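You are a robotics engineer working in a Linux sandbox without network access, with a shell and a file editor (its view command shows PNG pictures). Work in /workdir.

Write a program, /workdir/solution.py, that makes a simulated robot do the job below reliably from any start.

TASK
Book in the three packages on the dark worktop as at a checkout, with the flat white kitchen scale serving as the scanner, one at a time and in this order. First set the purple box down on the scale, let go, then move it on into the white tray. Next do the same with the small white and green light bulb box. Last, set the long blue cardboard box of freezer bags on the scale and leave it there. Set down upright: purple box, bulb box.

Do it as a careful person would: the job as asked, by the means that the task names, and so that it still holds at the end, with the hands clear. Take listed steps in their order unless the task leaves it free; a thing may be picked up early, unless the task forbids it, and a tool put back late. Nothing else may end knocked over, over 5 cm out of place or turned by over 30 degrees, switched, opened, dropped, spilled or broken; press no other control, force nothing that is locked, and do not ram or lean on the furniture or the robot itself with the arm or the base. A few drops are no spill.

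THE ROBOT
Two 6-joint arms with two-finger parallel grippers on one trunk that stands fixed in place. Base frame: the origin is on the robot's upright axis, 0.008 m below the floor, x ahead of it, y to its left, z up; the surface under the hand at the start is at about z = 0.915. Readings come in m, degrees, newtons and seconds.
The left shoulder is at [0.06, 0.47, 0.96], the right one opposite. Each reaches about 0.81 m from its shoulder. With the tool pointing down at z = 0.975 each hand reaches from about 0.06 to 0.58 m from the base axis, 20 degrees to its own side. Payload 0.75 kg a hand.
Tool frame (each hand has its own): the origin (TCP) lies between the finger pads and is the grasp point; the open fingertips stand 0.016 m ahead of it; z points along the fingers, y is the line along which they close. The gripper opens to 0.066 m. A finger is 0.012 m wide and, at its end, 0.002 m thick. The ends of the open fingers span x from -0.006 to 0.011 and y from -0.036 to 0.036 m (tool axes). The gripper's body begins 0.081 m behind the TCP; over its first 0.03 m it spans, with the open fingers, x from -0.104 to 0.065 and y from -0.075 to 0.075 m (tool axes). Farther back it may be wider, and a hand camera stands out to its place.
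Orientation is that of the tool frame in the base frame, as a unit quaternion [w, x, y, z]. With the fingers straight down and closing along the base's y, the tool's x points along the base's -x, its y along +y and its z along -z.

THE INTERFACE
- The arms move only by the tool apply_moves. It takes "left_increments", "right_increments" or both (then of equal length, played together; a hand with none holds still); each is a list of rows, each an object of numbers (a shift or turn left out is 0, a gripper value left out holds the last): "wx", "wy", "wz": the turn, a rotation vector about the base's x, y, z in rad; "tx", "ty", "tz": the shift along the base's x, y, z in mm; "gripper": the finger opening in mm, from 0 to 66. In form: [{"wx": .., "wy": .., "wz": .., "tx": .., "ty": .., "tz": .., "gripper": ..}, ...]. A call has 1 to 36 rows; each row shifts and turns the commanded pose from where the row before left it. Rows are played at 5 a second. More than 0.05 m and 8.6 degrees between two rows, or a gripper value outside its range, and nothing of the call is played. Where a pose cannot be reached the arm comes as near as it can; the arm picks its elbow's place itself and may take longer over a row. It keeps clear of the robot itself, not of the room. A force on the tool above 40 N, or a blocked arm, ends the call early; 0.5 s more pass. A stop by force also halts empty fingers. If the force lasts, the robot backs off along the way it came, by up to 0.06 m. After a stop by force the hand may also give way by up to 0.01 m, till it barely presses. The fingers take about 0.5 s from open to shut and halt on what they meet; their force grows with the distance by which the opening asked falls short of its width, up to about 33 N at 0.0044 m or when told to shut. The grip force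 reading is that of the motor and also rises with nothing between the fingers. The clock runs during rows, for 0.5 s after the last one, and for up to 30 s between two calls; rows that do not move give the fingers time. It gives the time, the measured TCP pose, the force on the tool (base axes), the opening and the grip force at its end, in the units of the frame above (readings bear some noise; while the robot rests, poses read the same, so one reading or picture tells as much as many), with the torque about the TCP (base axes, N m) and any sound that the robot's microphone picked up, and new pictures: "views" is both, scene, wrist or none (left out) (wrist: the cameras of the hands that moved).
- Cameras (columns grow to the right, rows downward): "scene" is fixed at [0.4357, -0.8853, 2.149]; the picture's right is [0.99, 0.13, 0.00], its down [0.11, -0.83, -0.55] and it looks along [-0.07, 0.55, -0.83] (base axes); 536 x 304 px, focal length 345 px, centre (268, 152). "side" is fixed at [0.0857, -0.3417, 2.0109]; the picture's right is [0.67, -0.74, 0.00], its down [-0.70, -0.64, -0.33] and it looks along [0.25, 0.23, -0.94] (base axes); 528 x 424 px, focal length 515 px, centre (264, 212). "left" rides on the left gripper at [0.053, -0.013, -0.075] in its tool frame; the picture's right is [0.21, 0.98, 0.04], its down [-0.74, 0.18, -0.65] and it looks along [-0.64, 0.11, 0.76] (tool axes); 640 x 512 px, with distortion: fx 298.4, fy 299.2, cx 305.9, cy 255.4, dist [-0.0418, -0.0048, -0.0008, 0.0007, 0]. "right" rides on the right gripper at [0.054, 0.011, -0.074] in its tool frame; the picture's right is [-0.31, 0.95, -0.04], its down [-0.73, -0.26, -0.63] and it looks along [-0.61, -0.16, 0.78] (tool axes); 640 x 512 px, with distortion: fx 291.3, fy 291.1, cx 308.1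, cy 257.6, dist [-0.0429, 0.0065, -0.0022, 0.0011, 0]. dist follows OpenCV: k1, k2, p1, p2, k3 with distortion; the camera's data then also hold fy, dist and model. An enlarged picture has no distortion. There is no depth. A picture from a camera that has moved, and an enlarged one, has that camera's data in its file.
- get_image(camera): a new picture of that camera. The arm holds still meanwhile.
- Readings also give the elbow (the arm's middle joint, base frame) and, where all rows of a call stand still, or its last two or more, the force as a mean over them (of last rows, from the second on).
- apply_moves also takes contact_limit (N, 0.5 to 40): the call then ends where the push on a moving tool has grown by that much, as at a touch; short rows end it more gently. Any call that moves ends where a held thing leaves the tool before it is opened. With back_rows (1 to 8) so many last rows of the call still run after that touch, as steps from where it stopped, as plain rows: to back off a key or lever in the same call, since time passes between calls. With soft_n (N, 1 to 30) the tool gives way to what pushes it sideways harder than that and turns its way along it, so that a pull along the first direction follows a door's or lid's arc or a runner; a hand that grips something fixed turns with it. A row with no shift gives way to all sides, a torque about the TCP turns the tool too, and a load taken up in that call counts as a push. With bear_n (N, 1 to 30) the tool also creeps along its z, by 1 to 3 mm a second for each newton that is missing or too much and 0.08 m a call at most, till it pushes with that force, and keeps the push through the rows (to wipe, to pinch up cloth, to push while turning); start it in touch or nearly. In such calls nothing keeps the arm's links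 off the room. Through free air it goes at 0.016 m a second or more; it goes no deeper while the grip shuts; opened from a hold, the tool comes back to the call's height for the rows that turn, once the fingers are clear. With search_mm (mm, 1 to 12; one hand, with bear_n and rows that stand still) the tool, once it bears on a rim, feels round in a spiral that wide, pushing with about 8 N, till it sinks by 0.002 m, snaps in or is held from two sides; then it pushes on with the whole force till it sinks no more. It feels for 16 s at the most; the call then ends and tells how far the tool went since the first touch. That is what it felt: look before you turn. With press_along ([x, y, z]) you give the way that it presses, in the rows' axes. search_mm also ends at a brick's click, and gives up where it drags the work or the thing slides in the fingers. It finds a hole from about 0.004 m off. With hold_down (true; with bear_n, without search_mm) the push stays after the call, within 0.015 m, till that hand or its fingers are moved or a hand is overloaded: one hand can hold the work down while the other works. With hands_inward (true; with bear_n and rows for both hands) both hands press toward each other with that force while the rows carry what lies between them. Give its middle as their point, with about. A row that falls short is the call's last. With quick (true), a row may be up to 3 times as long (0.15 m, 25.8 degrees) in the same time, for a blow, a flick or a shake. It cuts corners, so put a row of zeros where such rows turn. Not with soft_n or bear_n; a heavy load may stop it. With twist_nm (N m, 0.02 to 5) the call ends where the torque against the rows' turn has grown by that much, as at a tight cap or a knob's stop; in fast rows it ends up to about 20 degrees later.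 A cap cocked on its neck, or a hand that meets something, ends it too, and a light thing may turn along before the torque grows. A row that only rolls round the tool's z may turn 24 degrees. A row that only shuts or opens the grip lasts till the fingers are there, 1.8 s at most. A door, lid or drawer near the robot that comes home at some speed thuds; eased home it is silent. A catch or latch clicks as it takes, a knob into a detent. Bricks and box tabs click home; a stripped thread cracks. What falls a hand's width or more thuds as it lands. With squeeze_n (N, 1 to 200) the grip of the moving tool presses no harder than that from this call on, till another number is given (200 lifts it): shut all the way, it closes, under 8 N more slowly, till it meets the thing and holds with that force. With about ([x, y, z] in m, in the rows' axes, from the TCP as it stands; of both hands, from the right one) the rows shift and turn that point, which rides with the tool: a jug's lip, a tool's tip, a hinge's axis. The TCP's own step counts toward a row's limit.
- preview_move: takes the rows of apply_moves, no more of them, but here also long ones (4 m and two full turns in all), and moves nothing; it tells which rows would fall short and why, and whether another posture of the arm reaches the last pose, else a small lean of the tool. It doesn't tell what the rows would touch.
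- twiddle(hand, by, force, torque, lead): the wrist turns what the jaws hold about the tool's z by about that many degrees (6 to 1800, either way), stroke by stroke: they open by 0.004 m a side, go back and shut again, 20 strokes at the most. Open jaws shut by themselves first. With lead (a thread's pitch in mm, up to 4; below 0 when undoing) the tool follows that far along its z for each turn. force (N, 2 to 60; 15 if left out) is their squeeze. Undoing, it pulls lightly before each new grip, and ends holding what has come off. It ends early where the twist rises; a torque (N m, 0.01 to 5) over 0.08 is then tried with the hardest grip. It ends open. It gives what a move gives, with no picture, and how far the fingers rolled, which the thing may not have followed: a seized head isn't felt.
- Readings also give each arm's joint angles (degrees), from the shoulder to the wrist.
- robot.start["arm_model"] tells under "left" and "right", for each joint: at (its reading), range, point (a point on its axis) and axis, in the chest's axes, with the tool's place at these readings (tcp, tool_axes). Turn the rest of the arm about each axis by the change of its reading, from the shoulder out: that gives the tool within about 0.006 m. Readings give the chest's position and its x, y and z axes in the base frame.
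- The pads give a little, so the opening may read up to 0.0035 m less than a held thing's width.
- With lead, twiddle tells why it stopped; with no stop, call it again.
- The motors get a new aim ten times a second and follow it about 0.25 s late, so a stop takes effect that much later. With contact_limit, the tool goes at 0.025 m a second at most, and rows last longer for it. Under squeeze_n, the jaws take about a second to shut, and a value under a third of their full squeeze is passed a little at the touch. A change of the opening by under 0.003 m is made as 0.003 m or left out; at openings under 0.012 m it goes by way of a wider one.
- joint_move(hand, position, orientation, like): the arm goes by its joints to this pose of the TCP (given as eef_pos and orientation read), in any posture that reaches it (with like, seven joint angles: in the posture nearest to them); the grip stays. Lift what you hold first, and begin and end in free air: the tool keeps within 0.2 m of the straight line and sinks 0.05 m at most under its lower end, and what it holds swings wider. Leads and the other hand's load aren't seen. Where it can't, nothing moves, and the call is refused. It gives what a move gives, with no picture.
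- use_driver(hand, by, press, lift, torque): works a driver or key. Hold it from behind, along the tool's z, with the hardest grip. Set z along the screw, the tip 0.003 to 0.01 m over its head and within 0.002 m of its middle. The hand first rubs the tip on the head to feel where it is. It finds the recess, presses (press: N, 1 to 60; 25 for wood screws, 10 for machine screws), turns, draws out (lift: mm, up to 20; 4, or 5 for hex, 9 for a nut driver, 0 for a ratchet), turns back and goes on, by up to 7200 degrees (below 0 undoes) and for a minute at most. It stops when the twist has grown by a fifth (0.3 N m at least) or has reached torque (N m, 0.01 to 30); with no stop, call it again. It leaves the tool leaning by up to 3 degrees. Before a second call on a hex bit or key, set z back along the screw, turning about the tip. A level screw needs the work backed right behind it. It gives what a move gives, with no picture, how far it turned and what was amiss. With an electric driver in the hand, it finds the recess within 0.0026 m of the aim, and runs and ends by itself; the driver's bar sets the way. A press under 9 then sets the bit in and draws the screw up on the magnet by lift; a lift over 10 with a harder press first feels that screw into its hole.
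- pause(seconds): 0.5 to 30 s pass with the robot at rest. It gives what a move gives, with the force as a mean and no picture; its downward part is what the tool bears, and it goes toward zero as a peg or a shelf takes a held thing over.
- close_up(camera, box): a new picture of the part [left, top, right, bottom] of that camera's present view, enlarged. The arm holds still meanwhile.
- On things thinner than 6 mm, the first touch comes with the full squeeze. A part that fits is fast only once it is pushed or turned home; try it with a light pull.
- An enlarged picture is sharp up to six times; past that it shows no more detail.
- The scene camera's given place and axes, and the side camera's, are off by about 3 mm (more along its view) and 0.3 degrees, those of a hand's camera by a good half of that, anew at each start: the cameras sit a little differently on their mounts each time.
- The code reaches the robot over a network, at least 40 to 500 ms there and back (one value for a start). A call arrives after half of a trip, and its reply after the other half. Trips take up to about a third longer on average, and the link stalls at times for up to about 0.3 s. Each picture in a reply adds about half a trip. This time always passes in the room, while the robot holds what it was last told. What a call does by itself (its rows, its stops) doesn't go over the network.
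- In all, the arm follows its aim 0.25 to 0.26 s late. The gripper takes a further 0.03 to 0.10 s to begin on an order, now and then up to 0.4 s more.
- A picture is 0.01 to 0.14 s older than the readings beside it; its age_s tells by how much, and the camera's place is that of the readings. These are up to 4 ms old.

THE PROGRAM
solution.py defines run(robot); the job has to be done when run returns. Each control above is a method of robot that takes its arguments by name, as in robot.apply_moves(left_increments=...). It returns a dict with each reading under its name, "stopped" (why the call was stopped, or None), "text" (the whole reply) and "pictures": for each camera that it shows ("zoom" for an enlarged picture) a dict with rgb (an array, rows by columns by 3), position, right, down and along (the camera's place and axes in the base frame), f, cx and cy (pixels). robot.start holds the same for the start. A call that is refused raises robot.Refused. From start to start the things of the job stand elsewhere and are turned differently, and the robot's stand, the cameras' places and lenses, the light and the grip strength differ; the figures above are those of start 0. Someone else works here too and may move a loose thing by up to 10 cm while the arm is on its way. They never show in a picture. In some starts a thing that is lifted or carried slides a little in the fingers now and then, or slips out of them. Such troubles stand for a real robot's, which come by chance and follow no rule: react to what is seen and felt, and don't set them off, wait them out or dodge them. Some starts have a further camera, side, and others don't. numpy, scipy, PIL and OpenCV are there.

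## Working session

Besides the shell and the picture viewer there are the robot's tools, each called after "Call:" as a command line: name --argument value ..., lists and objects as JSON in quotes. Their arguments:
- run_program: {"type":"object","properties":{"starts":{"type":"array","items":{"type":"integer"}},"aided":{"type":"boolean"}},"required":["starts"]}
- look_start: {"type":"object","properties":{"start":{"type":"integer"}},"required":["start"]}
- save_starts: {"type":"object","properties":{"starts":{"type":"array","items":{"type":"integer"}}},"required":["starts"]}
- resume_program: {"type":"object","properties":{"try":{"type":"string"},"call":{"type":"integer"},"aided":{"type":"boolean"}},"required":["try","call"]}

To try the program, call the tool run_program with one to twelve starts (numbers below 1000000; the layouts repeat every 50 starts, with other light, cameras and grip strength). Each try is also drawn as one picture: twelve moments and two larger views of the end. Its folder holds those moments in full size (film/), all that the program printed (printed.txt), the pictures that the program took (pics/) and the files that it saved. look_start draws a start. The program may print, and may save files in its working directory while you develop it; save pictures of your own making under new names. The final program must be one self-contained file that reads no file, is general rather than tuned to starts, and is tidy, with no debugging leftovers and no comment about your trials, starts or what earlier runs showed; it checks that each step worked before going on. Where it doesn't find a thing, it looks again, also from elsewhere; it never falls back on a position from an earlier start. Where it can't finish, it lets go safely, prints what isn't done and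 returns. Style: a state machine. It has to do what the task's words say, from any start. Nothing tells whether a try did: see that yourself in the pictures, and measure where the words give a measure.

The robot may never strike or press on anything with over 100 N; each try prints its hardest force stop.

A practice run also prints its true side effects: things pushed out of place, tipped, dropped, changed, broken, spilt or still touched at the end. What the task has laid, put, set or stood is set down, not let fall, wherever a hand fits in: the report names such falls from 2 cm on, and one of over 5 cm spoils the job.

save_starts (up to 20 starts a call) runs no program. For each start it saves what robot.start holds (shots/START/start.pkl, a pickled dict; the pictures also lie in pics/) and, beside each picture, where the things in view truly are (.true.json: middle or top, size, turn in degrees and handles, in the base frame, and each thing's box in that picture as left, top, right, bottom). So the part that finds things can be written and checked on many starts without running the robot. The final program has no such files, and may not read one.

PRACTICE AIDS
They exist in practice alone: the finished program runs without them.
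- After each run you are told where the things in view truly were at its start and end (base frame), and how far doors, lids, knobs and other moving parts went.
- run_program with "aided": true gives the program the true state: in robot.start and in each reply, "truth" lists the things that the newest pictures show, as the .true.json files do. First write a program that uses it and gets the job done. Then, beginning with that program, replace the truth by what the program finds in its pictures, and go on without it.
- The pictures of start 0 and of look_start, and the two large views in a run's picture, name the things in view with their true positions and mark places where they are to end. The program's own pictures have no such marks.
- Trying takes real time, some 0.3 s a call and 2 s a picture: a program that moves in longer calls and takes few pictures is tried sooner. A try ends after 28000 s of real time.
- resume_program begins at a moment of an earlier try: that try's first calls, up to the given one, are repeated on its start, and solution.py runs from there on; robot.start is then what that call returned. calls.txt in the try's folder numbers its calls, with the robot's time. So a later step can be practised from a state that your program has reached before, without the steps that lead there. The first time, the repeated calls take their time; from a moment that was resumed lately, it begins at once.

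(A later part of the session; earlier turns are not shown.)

```bash
cd /workdir && ls && ls parts tools runs && cat build.sh && wc -l parts/* && cat parts/a_geometry.py parts/b_vision.py
```

```text
build.sh
parts
pics
runs
shots
solution.py
src
start0
tools
v
parts:
a_geometry.py
b_vision.py
c_arm.py
d_plan.py
e_layout.py
f_job.py
z_dev.py

runs:
003_start0
004_start8
005_start20
005_start7
005_start8
006_start10
006_start2
007_start10
007_start2
008_start1
009_start0
009_start14
009_start15
009_start2
009_start20
009_start21
009_start3
009_start4
009_start5

tools:
an.py
common.py
feas.py
fing.py
fric.py
fric2.py
grip.py
lib.py
mock0.py
mont.py
ortho.py
rect.py
showlog.py
t_plan.py
t_search.py
t_wrist.py
tips.py
#!/bin/bash
# usage: build.sh            -> final ; build.sh "dict(extra=1)" -> dev
cd /workdir; cat parts/[a-y]_*.py > solution.py
if [ -n "$1" ]; then echo "DEV = $1" >> solution.py; cat parts/z_dev.py >> solution.py; fi
python -c "import solution"
  114 parts/a_geometry.py
  209 parts/b_vision.py
  173 parts/c_arm.py
  175 parts/d_plan.py
  120 parts/e_layout.py
  264 parts/f_job.py
   41 parts/z_dev.py
 1096 total
"""Book in three packages on a kitchen scale, as at a checkout.

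The right arm sets each box on the scale and the left arm moves it on into the tray.
Things are found by fitting their outlines to pictures: the fixed cameras give the
layout, and a hand's own camera guides it onto a box. Boxes are set down by touch.
`Checkout`, at the end of the file, is the state machine that runs the job.

Poses are 4 x 4 matrices in the base frame, and most functions take stacks of them.
Lengths are in m and angles in rad.
"""
import copy
import itertools
from collections import Counter, namedtuple

import cv2
import numpy as np
from numpy.linalg import inv, norm
from scipy.spatial.transform import Rotation

DEG = np.pi / 180
UP = np.array([0.0, 0.0, 1.0])
RANDOM = np.random.default_rng(0)

# ---------------------------------------------------------------- the job and its things

STEPS = [("purple", "scale"), ("purple", "tray"), ("bulb", "scale"), ("bulb", "tray"),
         ("blue", "scale")]
BOXES = ("purple", "bulb", "blue")
PLATES = ("scale", "tray")
SIZE = {"purple": np.array([0.12, 0.05, 0.10]), "bulb": np.array([0.06, 0.06, 0.11]),
        "blue": np.array([0.20, 0.045, 0.05]), "scale": np.array([0.22, 0.17, 0.018]),
        "tray": np.array([0.171, 0.251, 0.014])}
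# Where boxes stand on the scale and in the tray: middle (own frame) and half size.
BED = {"scale": (np.array([0.018, 0.0, 0.009]), np.array([0.070, 0.073])),
       "tray": (np.array([0.0, 0.0, -0.001]), np.array([0.068, 0.108]))}
TARE_BUTTON = np.array([-0.086, -0.055, 0.011])
WORKTOP = 0.908  # nominal; each hand finds its true height over the work by sight and touch
WORK_AREA = np.array([[0.18, -0.70], [0.66, 0.48]])


# ---------------------------------------------------------------- geometry

def shift(x=0.0, y=0.0, z=0.0):
    offset = np.stack(np.broadcast_arrays(x, y, z), -1)
    pose = np.tile(np.eye(4), offset.shape[:-1] + (1, 1))
    pose[..., :3, 3] = offset
    return pose


def turn(axis, angle):
    i, j = {"x": (1, 2), "y": (2, 0), "z": (0, 1)}[axis]
    pose = np.tile(np.eye(4), np.shape(angle) + (1, 1))
    pose[..., i, i] = pose[..., j, j] = np.cos(angle)
    pose[..., j, i], pose[..., i, j] = np.sin(angle), -np.sin(angle)
    return pose


def apply(pose, points):
    return np.asarray(points) @ np.swapaxes(pose[..., :3, :3], -1, -2) + pose[..., None, :3, 3]


def nudged(pose, steps):
    """The pose after steps, each a shift and a rotation vector about the pose's origin."""
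    result = np.tile(pose, steps.shape[:-1] + (1, 1))
    result[..., :3, :3] = Rotation.from_rotvec(steps[..., 3:]).as_matrix() @ pose[:3, :3]
    result[..., :3, 3] += steps[..., :3]
    return result


def step_between(a, b):
    """The step for `nudged` that takes pose a to pose b."""
    spin = Rotation.from_matrix(b[..., :3, :3] @ np.swapaxes(a[..., :3, :3], -1, -2))
    return np.concatenate([(b - a)[..., :3, 3], spin.as_rotvec()], -1)


def apart(a, b):
    return norm((a - b)[..., :3, 3], axis=-1)


def grid(*axes):
    """All combinations of the values on the axes, as one flat array for each axis."""
    return [values.ravel() for values in np.meshgrid(*axes, indexing="ij")]


def corners(pose, size):
    return apply(pose, np.array(list(itertools.product((-0.5, 0.5), repeat=3))) * size)


def distance(points, pose, size):
    """Signed distance of points from a block."""
    beyond = np.abs(apply(inv(pose), points)) - np.asarray(size) / 2
    return norm(np.maximum(beyond, 0), axis=-1) + np.minimum(beyond.max(-1), 0)


def ramp(value, low, high):
    return np.clip((value - low) / (high - low), 0, 1)


def minimise(costs, dimensions, samples, rounds):
    """Cross-entropy search from a unit normal spread, through each cost function in turn."""
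    mean, covariance, best = np.zeros(dimensions), np.eye(dimensions), samples // 6
    weights = np.log((best + 0.5) / np.arange(1, best + 1))
    weights /= weights.sum()
    for cost in costs:
        for _ in range(rounds):
            root = np.linalg.cholesky(covariance + 1e-8 * np.eye(dimensions))
            steps = RANDOM.standard_normal((samples, dimensions)) @ root.T
            steps = steps[np.argsort(cost(mean + steps))[:best]]
            covariance = 0.3 * covariance + 0.7 * (steps.T * weights) @ steps
            mean = mean + weights @ steps
        covariance *= 1.5
    return mean


# ---------------------------------------------------------------- outlines of the things

class Outline:
    """The edges of a thing, cut into short pieces.

    A line is (start, end, left normal, left ink, right normal, right ink): for the face on
    either side of it, which way it looks and whether it bears the thing's colour.
    """

    def __init__(self, colour, lines, piece):
        rows = []
        for start, end, left, left_ink, right, right_ink in lines:
            count = max(1, round(norm(np.subtract(end, start)) / piece))
            cuts = np.linspace(start, end, count + 1)
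            rows += [np.r_[a, b, left, right, left_ink, right_ink] for a, b in zip(cuts, cuts[1:])]
        rows = np.array(rows, "f4")
        self.colour, self.piece = colour, piece
        self.starts, self.ends, self.left, self.right = np.split(rows[:, :12], 4, axis=1)
        self.left_ink, self.right_ink = rows[:, 12:].T


def oval(middle, u, v, count):
    return [middle + u * np.cos(a) + v * np.sin(a) for a in np.linspace(0, 2 * np.pi, count + 1)]


def border(points, normal, ink=1):
    """Lines along points on one face, with the colour on their left (ink 1) or right (0)."""
    return [(a, b, normal, ink, normal, 1 - ink) for a, b in zip(points, points[1:])]


def carton_lines(size, band, lamp=False):
    """A carton with a coloured band (depth at its left and right end) below the lid.

    A lamp's carton has a white lid, and the band and a yellow bulb on all four sides;
    the others have a coloured lid and white ends.
    """
    lines, lid = [], UP * size[2] / 2
    for side in range(4):
        normal, along = np.round(turn("z", side * np.pi / 2)[:3, :2].T)
        middle, half = normal * size[side % 2] / 2, along * size[1 - side % 2] / 2
        left, right = middle - half, middle + half
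        ink, next_ink = lamp or side % 2, lamp or 1 - side % 2
        seam = right + lid - UP * band[1 if ink else 0]
        lines += [(right + lid, left + lid, normal, ink, UP, -1 if lamp else 1),
                  (left - lid, right - lid, normal, 0, -UP, 0),
                  (right - lid, seam, normal, 0, along, 0),
                  (seam, right + lid, normal, ink, along, next_ink)]
        if ink:
            lines += border([left + lid - UP * band[0], seam], normal)
        if lamp:
            lines += border(oval(middle + 0.01 * UP, 0.015 * along, 0.0168 * UP, 12), normal)
    return lines


def plate_lines(size, radius):
    rim = []
    for quarter, signs in enumerate([(1, 1, 1), (-1, 1, 1), (-1, -1, 1), (1, -1, 1)]):
        circle = oval((size / 2 - [radius, radius, 0]) * signs, *(radius * np.eye(3)[:2]), 12)
        rim += circle[3 * quarter:3 * quarter + 4]
    return border(rim + rim[:1], UP)


def scale_lines():
    button = border(oval(TARE_BUTTON, *(0.009 * np.eye(3)[:2]), 8), UP, ink=0)
    display = [(-0.086 + 0.012 * x, 0.03 * y, 0.009)
               for x, y in [(1, 1), (-1, 1), (-1, -1), (1, -1), (1, 1)]]
    return plate_lines(SIZE["scale"], 0.022) + 2 * button + border(display, UP, ink=0)


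def fingertip_lines():
    """The open fingertips as the hand's camera sees them against something white."""
    edge = np.array([(11, 41.8, 0), (7.7, 35, 16), (7.7, 33, 16), (-2, 33, 16), (-7.7, 34.5, 0)])
    to_camera = (0.5, 0, -0.85)
    return (border(edge / 1000, to_camera, ink=0)
            + border(edge * [1, -1, 1] / 1000, to_camera, ink=1))


LOOKS = {"purple": ("purple", carton_lines(SIZE["purple"], (0.056, 0.048))),
         "bulb": ("green", carton_lines(SIZE["bulb"], (0.0215, 0.0215), lamp=True)),
         "blue": ("blue", carton_lines(SIZE["blue"], (0.0255, 0.0255))),
         "scale": ("white", scale_lines()),
         "tray": ("white", plate_lines(SIZE["tray"], 0.029))}
FINE = {name: Outline(*looks, 0.006) for name, looks in LOOKS.items()}
ROUGH = {name: Outline(*looks, 0.03) for name, looks in LOOKS.items()}
FINGERTIPS = Outline("white", fingertip_lines(), 0.002)


# ---------------------------------------------------------------- seeing

def blur(image, sigma):
    return cv2.GaussianBlur(image, (0, 0), sigma)


def slopes(image):
    return cv2.Sobel(image, -1, 1, 0) / 8, cv2.Sobel(image, -1, 0, 1) / 8


class View:
    """A picture, prepared for telling how well outlines match it."""

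    def __init__(self, picture, correction=np.eye(4)):
        lens = np.array([[picture["f"], 0, picture["cx"] - 0.5],
                         [0, picture.get("fy", picture["f"]), picture["cy"] - 0.5], [0, 0, 1]])
        rgb = np.ascontiguousarray(picture["rgb"])
        if picture.get("dist") is not None:
            rgb = cv2.undistort(rgb, lens, np.array(picture["dist"], float))
        camera = shift(*picture["position"])
        camera[:3, :3] = np.transpose([picture["right"], picture["down"], picture["along"]])
        camera = correction @ camera
        self.focal, self.eye, self.matrix = picture["f"], camera[:3, 3], lens @ inv(camera)[:3]
        self.free, self.fields = np.ones(rgb.shape[:2], "f4"), {}
        smooth = blur(rgb.astype("f4"), 0.9)
        self.log = np.log(smooth + 12)
        gx, gy = slopes(smooth)
        xx, yy, xy = (gx * gx).mean(2), (gy * gy).mean(2), (gx * gy).mean(2)
        contrast = cv2.dilate(xx + yy, np.ones((5, 5))) + (1 + 0.012 * smooth.mean(2)) ** 2
        self.edges = np.dstack([xx - yy, 2 * xy]) / contrast[..., None]

    def project(self, points):
        rays = points @ self.matrix[:, :3].T + self.matrix[:, 3]
        return rays[..., :2] / np.maximum(rays[..., 2:], 1e-3)

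    def without(self, solids):
        """This view with all that convex solids (given by points) cover left out."""
        view = copy.copy(self)
        view.free, view.fields = self.free.copy(), {}
        for points in solids:
            points = points[points @ self.matrix[2, :3] + self.matrix[2, 3] > 0.005]
            if len(points):
                cv2.fillConvexPoly(view.free, cv2.convexHull(self.project(points).astype("i4")), 0)
        return view

    def tint(self, colour):
        """How much each pixel has of a colour. With green, yellow counts too and white against."""
        white = self.log.mean(2) / 0.6
        if colour == "white":
            return white
        red, blue = (self.log[..., channel] - self.log[..., 1] for channel in (0, 2))
        red, blue = (c - np.clip(np.median(c[::4, ::4]), -0.1, 0.1) for c in (red, blue))
        if colour == "purple":
            return ramp(np.minimum(1.3 * red, blue), 0.1, 0.26)
        if colour == "blue":
            return ramp(np.minimum(-red, 2 * blue), 0.15, 0.35) * ramp(-red - 0.7 * blue, -0.1, 0.05)
        green = ramp(np.minimum(-red, 0.45 - 3 * blue), 0.12, 0.32)
        yellow = ramp(np.minimum(-blue - 1.2 * red, 1 + 8 * red), 0.25, 0.45)
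        return np.maximum(green, yellow) - 0.5 * white

    def field(self, colour, sigma):
        """Edge directions (as doubled angles) and the colour's gradient, spread by sigma px."""
        if colour not in self.fields:
            rise = np.dstack(slopes(blur(self.tint(colour).astype("f4"), 0.8))) / 0.36
            rise /= np.maximum(cv2.dilate(norm(rise, axis=2), np.ones((5, 5))), 1)[..., None]
            self.fields[colour] = np.dstack([self.edges, rise]) * self.free[..., None]
        sigma = 2 ** (round(2 * np.log2(np.clip(sigma, 0.7, 24))) / 2)
        if (colour, sigma) not in self.fields:
            gain = np.float32(np.hypot(1, sigma / 1.1))
            self.fields[colour, sigma] = blur(self.fields[colour], sigma) * gain
        return self.fields[colour, sigma]

    def match(self, outline, poses, slack):
        """From 0 to about 1: how well the outline shows at each pose, to within slack."""
        matrices = (self.matrix @ poses).astype("f4")
        eye = np.einsum("nji,nj->ni", poses[:, :3, :3], self.eye - poses[:, :3, 3]).astype("f4")
        reach = norm(eye, axis=1, keepdims=True)
        a, b = (matrices[:, :, :3] @ ends.T + matrices[:, :, 3:]
                for ends in (outline.starts, outline.ends))
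        depth = np.maximum(a[:, 2], 1e-3)
        a, b = (np.swapaxes(p[:, :2] / np.maximum(p[:, 2:], 1e-3), 0, 1) for p in (a, b))
        (u, v), (du, dv) = np.ascontiguousarray(a + b) / 2, b - a
        length = np.sqrt(du * du + dv * dv) + 1e-6
        nx, ny = dv / length, -du / length
        length = np.minimum(length * depth / self.focal, 1.5 * outline.piece)
        left, right = (ramp((eye @ normal.T - (outline.starts * normal).sum(1)) / reach, 0, 0.2)
                       for normal in (outline.left, outline.right))
        field = self.field(outline.colour, slack * self.focal / float(np.median(reach)))
        field = cv2.remap(field, u, v, cv2.INTER_LINEAR)
        free = cv2.remap(self.free, u, v, cv2.INTER_NEAREST)
        edge = np.clip(field[..., 0] * (nx * nx - ny * ny) + field[..., 1] * 2 * nx * ny, -0.3, 1.2)
        ink = np.clip(field[..., 2] * nx + field[..., 3] * ny, -1.2, 1.2)
        terms = [(edge, length * np.maximum(left, right)),
                 (ink, length * np.clip(left * outline.left_ink - right * outline.right_ink, -1, 1))]
        counted = 0.25 + 0.75 * free
        return sum((found * weight * free).sum(1) / ((np.abs(weight) * counted).sum(1) + 0.01)
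                   for found, weight in terms) / 2

    def fit(self, outline, pose, spread, slacks=(0.008, 0.004, 0.002, 0.001, 0.0005)):
        """The pose within about spread (a step) of a guess that matches best, and its match."""
        spread = np.asarray(spread, float)

        def cost(slack):
            return lambda steps: (0.004 * (steps ** 2).sum(1)
                                  - self.match(outline, nudged(pose, steps * spread), slack))

        best = nudged(pose, minimise(map(cost, slacks), 6, 150, 5) * spread)
        return best, float(self.match(outline, best[None], 0.001)[0])

    def search(self, name, poses, spread, tries=3):
        """The best fit of a thing that begins at one of many poses, and its match."""
        chunks = np.array_split(poses, len(poses) // 2000 + 1)
        scores = np.concatenate([self.match(ROUGH[name], chunk, 0.007) for chunk in chunks])
        fits = []
        for _ in range(tries):
            guess = poses[np.argmax(scores)]
            fits.append(self.fit(FINE[name], guess, spread, (0.005, 0.0025, 0.001)))
            alike = np.abs(poses - guess)[:, :3, :3].max((1, 2)) < 0.5
            scores[alike & (apart(poses, guess) < 0.03)] = -1
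        return max(fits, key=lambda fit: fit[1])
```

```bash
cd /workdir && cat parts/c_arm.py parts/d_plan.py
```

```text
# ---------------------------------------------------------------- the arms

UPPER_ARM, FOREARM, HAND_LENGTH = 0.3058, 0.30, 0.1997
JOINT_RANGE = np.array([[-170, -80, 18, -165, 10, -165], [170, 78, 155, 165, 121, 165]]) * DEG
JOINT_COMFORT = np.array([20, 15, 30, 30, 12, 40]) * DEG
# The open hand as balls (x, y, z, radius) in the tool frame.
FINGER_BALLS = np.array([(x, side * y, z, radius) for side in (1, -1) for x, y, z, radius in [
    (0, 0.034, 0.012, 0.004), (0, 0.037, -0.002, 0.007), (0.007, 0.043, -0.022, 0.011),
    (-0.007, 0.043, -0.022, 0.011), (0.016, 0.049, -0.044, 0.013), (-0.016, 0.049, -0.044, 0.013)]])
BODY_BALLS = np.array([(0, y, -0.082, 0.022) for y in np.linspace(-0.058, 0.058, 5)] + [
    (0.052, 0.013, -0.08, 0.014), (0.052, -0.013, -0.08, 0.014), (-0.012, 0, -0.11, 0.032),
    (-0.088, 0, -0.112, 0.034), (0, 0, -0.15, 0.038), (0, 0, -0.2, 0.042)])
HAND_BALLS = np.r_[FINGER_BALLS, BODY_BALLS]
# Corners of a finger, a little enlarged; y counts outward from its pad.
FINGER_HULL = np.array([(9, -1, 17), (-3, -1, 17), (9, 3, 17), (22, 25, -26), (31, 29, -40),
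                        (31, 3, -40), (-27, 3, -45), (-27, 27, -45), (-20, 3, -70)]) / 1000
OPENING_MM = 66
SQUEEZE_N = 16
BRISK, STEADY, GENTLE = 0.03, 0.015, 0.007  # travel in one row of a move


class Trouble(Exception):
    """A step did not work."""


def links(angles):
    """Frames of elbow, wrist and tool, from the shoulder."""
    q = np.moveaxis(angles, -1, 0)
    elbow = turn("z", q[0]) @ turn("y", q[1]) @ shift(z=UPPER_ARM)
    wrist = elbow @ turn("y", q[2]) @ shift(z=FOREARM)
    return elbow, wrist, wrist @ turn("z", q[3]) @ turn("y", q[4]) @ turn("z", q[5]) @ shift(z=HAND_LENGTH)


def joint_angles(tool):
    """The inverse of `links`, with the elbow up."""
    wrist = tool[..., :3, 3] - HAND_LENGTH * tool[..., :3, 2]
    swing, reach = np.arctan2(wrist[..., 1], wrist[..., 0]), norm(wrist, axis=-1)
    cosine = (reach ** 2 - UPPER_ARM ** 2 - FOREARM ** 2) / (2 * UPPER_ARM * FOREARM)
    bend = np.arccos(np.clip(cosine, -1, 1))
    lean = (np.arccos(wrist[..., 2] / reach)
            - np.arctan2(FOREARM * np.sin(bend), UPPER_ARM + FOREARM * np.cos(bend)))
    hand = turn("y", -lean - bend) @ turn("z", -swing) @ tool
    return np.stack([swing, lean, bend, np.arctan2(hand[..., 1, 2], hand[..., 0, 2]),
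                     np.arccos(np.clip(hand[..., 2, 2], -1, 1)),
                     np.arctan2(hand[..., 2, 1], -hand[..., 2, 0])], -1)


class Arm:
    """One arm with its gripper and camera; it allows for friction and false joint readings."""

    def __init__(self, robot, name):
        self.robot, self.name, self.readings = robot, name, robot.start
        self.side = 1 if name == "left" else -1
        self.shoulder = shift(0.06, 0.47 * self.side, 0.96)
        # Offsets of the six joints and of the shoulder, and how sure they are.
        self.offsets = np.zeros(9)
        self.sureness = np.diag(np.r_[np.array([1.5, 1.5, 1.5, 3, 2, 3]) * DEG, 0.003, 0.003, 0.007] ** -2)
        self.camera_shift = np.eye(4)
        # Where each joint's command lies in its band of friction, from -1 to 1.
        self.lead = np.zeros(6)

    @property
    def gap(self):
        return self.readings[f"{self.name}_finger_gap"]

    @property
    def read_pose(self):
        w, x, y, z = self.readings[f"{self.name}_orientation"]
        pose = shift(*self.readings[f"{self.name}_eef_pos"])
        pose[:3, :3] = Rotation.from_quat([x, y, z, w]).as_matrix()
        return pose

    @property
    def pose(self):
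        """Where the tool truly is, as far as that is known."""
        return self.frames(self.offsets)[2]

    def frames(self, offsets):
        angles = joint_angles(inv(self.shoulder) @ self.read_pose) + offsets[..., :6]
        return [shift(*offsets[..., 6:].T) @ self.shoulder @ frame for frame in links(angles)]

    def angles_for(self, poses):
        return joint_angles(inv(shift(*self.offsets[6:]) @ self.shoulder) @ poses) - self.offsets[:6]

    def joint_room(self, poses):
        """How far each joint is from its limit at tool poses: 0 is at it, 1 and more is ample."""
        angles = self.angles_for(poses)
        return np.minimum(angles - JOINT_RANGE[0], JOINT_RANGE[1] - angles) / JOINT_COMFORT

    def learn(self, true_pose):
        """Update the offsets, by least squares, from a sighting of where the tool truly is."""
        weights = 1 / np.repeat([0.003, 1 * DEG], 3)
        effect = step_between(self.pose, self.frames(self.offsets + 1e-4 * np.eye(9))[2]) * weights / 1e-4
        self.sureness = self.sureness + effect @ effect.T
        miss = step_between(self.pose, true_pose) * weights
        self.offsets = self.offsets + np.linalg.solve(self.sureness, effect @ miss)

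    def fingers(self):
        return [apply(self.pose, (FINGER_HULL + [0, self.gap / 2, 0]) * [1, side, 1]) for side in (1, -1)]

    def solids(self):
        """Convex solids that cover the arm, for leaving it out of pictures."""
        elbow, wrist, tool = self.frames(self.offsets)
        joints = [corners(frame, 0.065) for frame in (self.shoulder, elbow, wrist, tool @ shift(z=-0.11))]
        return (self.fingers() + [np.r_[a, b] for a, b in zip(joints, joints[1:])]
                + [corners(tool @ shift(z=-0.082), (0.045, 0.155, 0.03)),
                   corners(tool @ shift(-0.025, 0, -0.105), (0.185, 0.06, 0.05))])

    def picture(self):
        return self.robot.get_image(camera=self.name)["pictures"][self.name]

    def view(self, picture=None):
        correction = self.pose @ self.camera_shift @ inv(self.read_pose)
        return View(picture or self.picture(), correction).without(self.fingers())

    def find_fingertips(self, picture):
        """Correct the camera's place by where the open fingertips show, if they show well."""
        view = View(picture, inv(self.read_pose))
        pose, match = view.fit(FINGERTIPS, np.eye(4), [0.002, 0.0015, 0.002, 0, 0, 0.3 * DEG],
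                               (0.002, 0.001, 0.0005, 0.0003))
        if match > 0.6:
            self.camera_shift = inv(pose)

    def play(self, rows, **options):
        for first in range(0, len(rows), 36):
            options[f"{self.name}_increments"] = rows[first:first + 36]
            self.readings = self.robot.apply_moves(**options)
            if self.readings["stopped"]:
                self.lead = np.zeros(6)
                raise Trouble(self.readings["stopped"])

    def grip(self, opening_mm):
        self.play([{"gripper": opening_mm}] + [{}] * 4, squeeze_n=SQUEEZE_N)

    def follow(self, path, pace):
        """Move along a path, a function from shares (0 to 1) to poses, that begins at the tool."""
        shares = np.linspace(0, 1, 41)
        poses = path(shares)
        steps = step_between(poses[:-1], poses[1:])
        rows = np.maximum(norm(steps[:, :3], axis=1), 0.3 * norm(steps[:, 3:], axis=1)) / pace
        rows = np.r_[0, np.cumsum(rows + 1e-9)]
        angles = self.angles_for(path(np.interp(np.linspace(0, rows[-1], int(rows[-1]) + 2), rows, shares)))
        leads = [self.lead]
        for change in np.diff(angles, axis=0):
            leads.append(np.clip(leads[-1] + change / (0.06 * DEG), -1, 1))
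        friction = np.tile([0.15, 0.3, 0.38, 0.15, 0.22, 0.15], (len(angles), 1)) * DEG
        friction[:, 1] += 1.6 * DEG * norm(links(angles)[1][:, :2, 3], axis=1)
        aims = links(angles + friction * leads)[2]
        self.lead, rows = leads[-1], []
        for step in step_between(aims[:-1], aims[1:]):
            parts = int(max(norm(step[:3]) / 0.048, norm(step[3:]) / (8 * DEG))) + 1
            values = step * np.repeat([1000, 1], 3) / parts
            rows += [dict(zip(("tx", "ty", "tz", "wx", "wy", "wz"), values.tolist()))] * parts
        self.play(rows + [{}])

    def move(self, goal, pace=GENTLE):
        """Move straight to a pose."""
        start = self.pose
        step = step_between(start, goal)
        self.follow(lambda shares: nudged(start, shares[:, None] * step), pace)

    def miss(self, goal):
        """How far the tool is from a pose, along each of that pose's axes."""
        return np.abs((inv(goal) @ self.pose)[:3, 3])

    def settle(self, goal, tolerance, tries=3):
        """Move to a pose, again if need be, and tell whether the tool got there."""
        for _ in range(tries):
            if (self.miss(goal) > tolerance).any():
                self.move(goal)
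        return (self.miss(goal) <= tolerance).all()


# ---------------------------------------------------------------- planning

# A grip is the tool's pose in a box's frame, a spot the box's pose in a plate's frame.
# A lean tips the hand sideways about its fingertips, to reach a box that is far away.
Plan = namedtuple("Plan", "cost arm grip lean spot")
LEAN_ANGLES = np.array([0, -6, 6, -12, 12]) * DEG
LEANS = shift(z=0.012) @ turn("x", LEAN_ANGLES) @ shift(z=-0.012)
STANDOFF = 0.07  # a hand comes in from this far back along its fingers, and leaves the same way
CARRY_HEIGHT = 0.04  # of a box's foot over the worktop
HOPELESS = 100


def tool_pose(values):
    """The pose for x, y, z, heading, sideways lean, and forward tilt from straight down."""
    x, y, z, heading, lean, tilt = np.moveaxis(np.asarray(values), -1, 0)
    return shift(x, y, z) @ turn("z", heading) @ turn("x", lean) @ turn("y", np.pi - tilt)


def tool_values(arm, pose):
    """The inverse of `tool_pose`, with the heading counted as the arm's wrist can turn."""
    heading, lean, pitch = Rotation.from_matrix(pose[:3, :3]).as_euler("ZXY")
    swing = arm.angles_for(pose)[0]
    heading = swing + (heading - swing + np.pi) % (2 * np.pi) - np.pi
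    return np.r_[pose[:3, 3], heading, lean, np.pi - pitch % (2 * np.pi)]


def parking(arm):
    return tool_pose([0.10, 0.27 * arm.side, 1.12, -75 * DEG * arm.side, 0, 10 * DEG])


def furniture(scale, tray):
    """Blocks (pose, size) to keep out of: the worktop, and the appliances round the checkout."""
    across = (tray - scale)[:2, 3]
    heading = np.clip(np.arctan2(-across[0], across[1]) - 5 * DEG, -8 * DEG, 8 * DEG)
    room = shift(*scale[:2, 3], WORKTOP) @ turn("z", heading)
    return [(room @ shift(z=-0.5), (3, 3, 1)), (room @ shift(0.62, 0.3), (1, 1, 2)),
            (room @ shift(0.7), (1, 3, 2)), (room @ shift(0.33, 1.0), (1, 1, 2))]


def crowding(room):
    """A cost that begins where room falls below 1 and is hopeless below 0."""
    return np.maximum(0, 1 - room) ** 2 + HOPELESS * (room < 0) * (1 - room)


def clearance(poses, balls, blocks):
    middles = apply(poses, balls[:, :3])
    gaps = [(distance(middles, *block) - balls[:, 3]).min(-1) for block in blocks]
    return np.min(gaps + [np.ones(poses.shape[:-2])], axis=0)


def foot_balls(name):
    """Points round the foot of a box, as balls of no size."""
    outline = ROUGH[name].starts
    points = outline[outline[:, 2] < 0.001 - SIZE[name][2] / 2]
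    return np.c_[points, np.zeros(len(points))]


def reach_down(pose, name):
    """How far a box at this pose reaches below its middle."""
    return np.abs(pose[..., 2, :3]) @ SIZE[name] / 2


def grips(name):
    """All ways to grip a box across its width, and what each costs in itself."""
    size = SIZE[name]
    sides = np.arange(0, 360, 90 if name == "bulb" else 180) * DEG
    offsets = np.arange(-0.03, 0.031, 0.01) if name != "bulb" else [0.0]
    side, offset, shallow, tilt = grid(sides, offsets, [0, 0.007], np.arange(-60, 76, 7.5) * DEG)
    pinch = max(size[2] / 2 - 0.028, 0.004) + shallow
    poses = turn("z", side) @ shift(offset, 0, pinch) @ turn("y", np.pi - tilt) @ shift(z=-0.008)
    cost = (crowding(clearance(poses, BODY_BALLS, [(np.eye(4), size)]) / 0.015)
            + ((tilt - 10 * DEG) / (45 * DEG)) ** 2 + (offset / 0.013) ** 2 + shallow / 0.007)
    return poses[cost < HOPELESS], cost[cost < HOPELESS]


def spots(name, plate):
    """All places for a box on the scale or in the tray, and what each costs in itself."""
    middle, half = BED[plate]
    headings = np.arange(0, 360, 10) * DEG
    if plate == "scale":
        x, y, heading = grid(np.arange(-0.036, 0.01, 0.012), np.arange(-0.036, 0.04, 0.012), headings)
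    else:
        x, y, heading = grid([0.0], np.arange(-0.06, 0.061, 0.01), headings)
    poses = shift(*middle) @ shift(x, y, SIZE[name][2] / 2) @ turn("z", heading)
    if plate == "scale":
        to_button = distance(TARE_BUTTON[None], poses, SIZE[name])[:, 0]
        cost = (x * x + y * y) / 0.035 ** 2 + crowding((to_button - 0.015) / 0.02)
    else:
        # The purple box goes to the far end, so that the next need not pass over it.
        to_rim = (half - np.abs(corners(poses, SIZE[name])[..., :2])).min((1, 2))
        cost = ((y - (0.055 if name == "purple" else -0.05)) / 0.03) ** 2 + crowding(to_rim / 0.02)
    return poses[cost < HOPELESS], cost[cost < HOPELESS]


class Planner:
    """Chooses grips, spots and routes among blocks, each a (pose, size).

    The first of the fixed blocks is the worktop. A box may touch that and the plates only.
    """

    def __init__(self, fixed, loose, plates):
        self.fixed, self.loose, self.plates = fixed, loose, plates

    def hand_cost(self, arm, poses):
        return (crowding(arm.joint_room(poses)).sum(-1)
                + 3 * crowding(clearance(poses, HAND_BALLS, self.fixed + self.plates) / 0.022)
                + 6 * crowding((clearance(poses, HAND_BALLS, self.loose) + 0.012) / 0.035))

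    def box_cost(self, name, poses):
        return 6 * crowding((clearance(poses, foot_balls(name), self.fixed[1:] + self.loose) + 0.005) / 0.035)

    def visit_cost(self, arm, poses, lean=np.eye(4)):
        """The cost of taking or leaving a box with the tool at these poses."""
        visited = (poses, poses @ shift(z=-STANDOFF), shift(z=0.03) @ poses)
        return np.max([self.hand_cost(arm, stack @ lean) for stack in visited], axis=0)

    def handover_cost(self, arm, name, places, tray):
        """What it would cost to move a box on into the tray from each of these places."""
        holds, costs = grips(name)
        ends, end_costs = spots(name, "tray")
        ends = tray @ ends[np.argsort(end_costs)[:36]]
        costs = costs + self.visit_cost(arm, ends[:, None] @ holds).min(0)
        poses = places[:, None] @ holds
        best = np.argmin(costs + crowding(arm.joint_room(shift(z=0.03) @ poses)).sum(-1)
                         + 3 * crowding(clearance(poses, BODY_BALLS[-3:], self.fixed[1:2]) / 0.025), axis=1)
        return costs[best] + self.visit_cost(arm, places @ holds[best])

    def transfer(self, arm, name, pose, plate_pose, ends, end_costs):
        """The best plan for an arm to take a box from its pose to one of the spots `ends`."""
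        holds, costs = grips(name)
        play = OPENING_MM / 1000 - SIZE[name][1]
        picks = np.array([self.visit_cost(arm, pose @ holds, lean) + (0.15 * angle / play) ** 2
                          for angle, lean in zip(LEAN_ANGLES, LEANS)])
        costs = costs + picks.min(0) + HOPELESS * (np.abs((pose @ holds)[:, 2, 1]) > 0.5)
        best = Plan(HOPELESS, arm, None, None, None)
        for index in np.argsort(costs):
            hopeful = costs[index] + end_costs < best.cost
            if not hopeful.any():
                break
            total = (costs[index] + end_costs[hopeful]
                     + self.visit_cost(arm, plate_pose @ ends[hopeful] @ holds[index]))
            if total.min() < best.cost:
                best = Plan(total.min(), arm, holds[index], LEANS[np.argmin(picks[:, index])],
                            ends[hopeful][np.argmin(total)])
        return best

    def route(self, arm, goal, name=None, grip=None):
        """A smooth path for `Arm.follow` to a pose, with an empty hand or a box in a grip."""
        start, end = tool_values(arm, arm.pose), tool_values(arm, goal)
        spread = np.array([0.07, 0.07, 0.07, 25 * DEG, 0, 0 if name else 12 * DEG])

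        def curve(bends, shares):
            t, bends = shares[:, None], bends.reshape(-1, 2, 1, 6) * spread
            if name:
                bends[..., 2] = np.maximum(bends[..., 2], 0)
            bulge = 3 * t * (1 - t) * ((1 - t) * bends[:, 0] + t * bends[:, 1])
            return tool_pose(start + t * (end - start) + bulge)

        def hardship(bends):
            poses = curve(bends, np.linspace(0, 1, 25))
            cost = self.hand_cost(arm, poses)
            return cost + self.box_cost(name, poses @ inv(grip)) if name else cost

        def total(bends):
            rise = np.maximum(bends[:, [2, 8]], 0).sum(1) if name else 0
            return hardship(bends).mean(1) + 0.01 * (bends ** 2).sum(1) + 0.2 * rise

        bends = np.array([np.zeros(12), minimise([total], 12, 60, 10)])
        bends = bends[np.argmin(total(bends))]
        along = hardship(bends)[0]
        if (along >= HOPELESS).any() and along.max() > 1.2 * max(along[0], along[-1]):
            raise Trouble(f"the {arm.name} hand has no clear way")
        return lambda shares: curve(bends, shares)[0]
```

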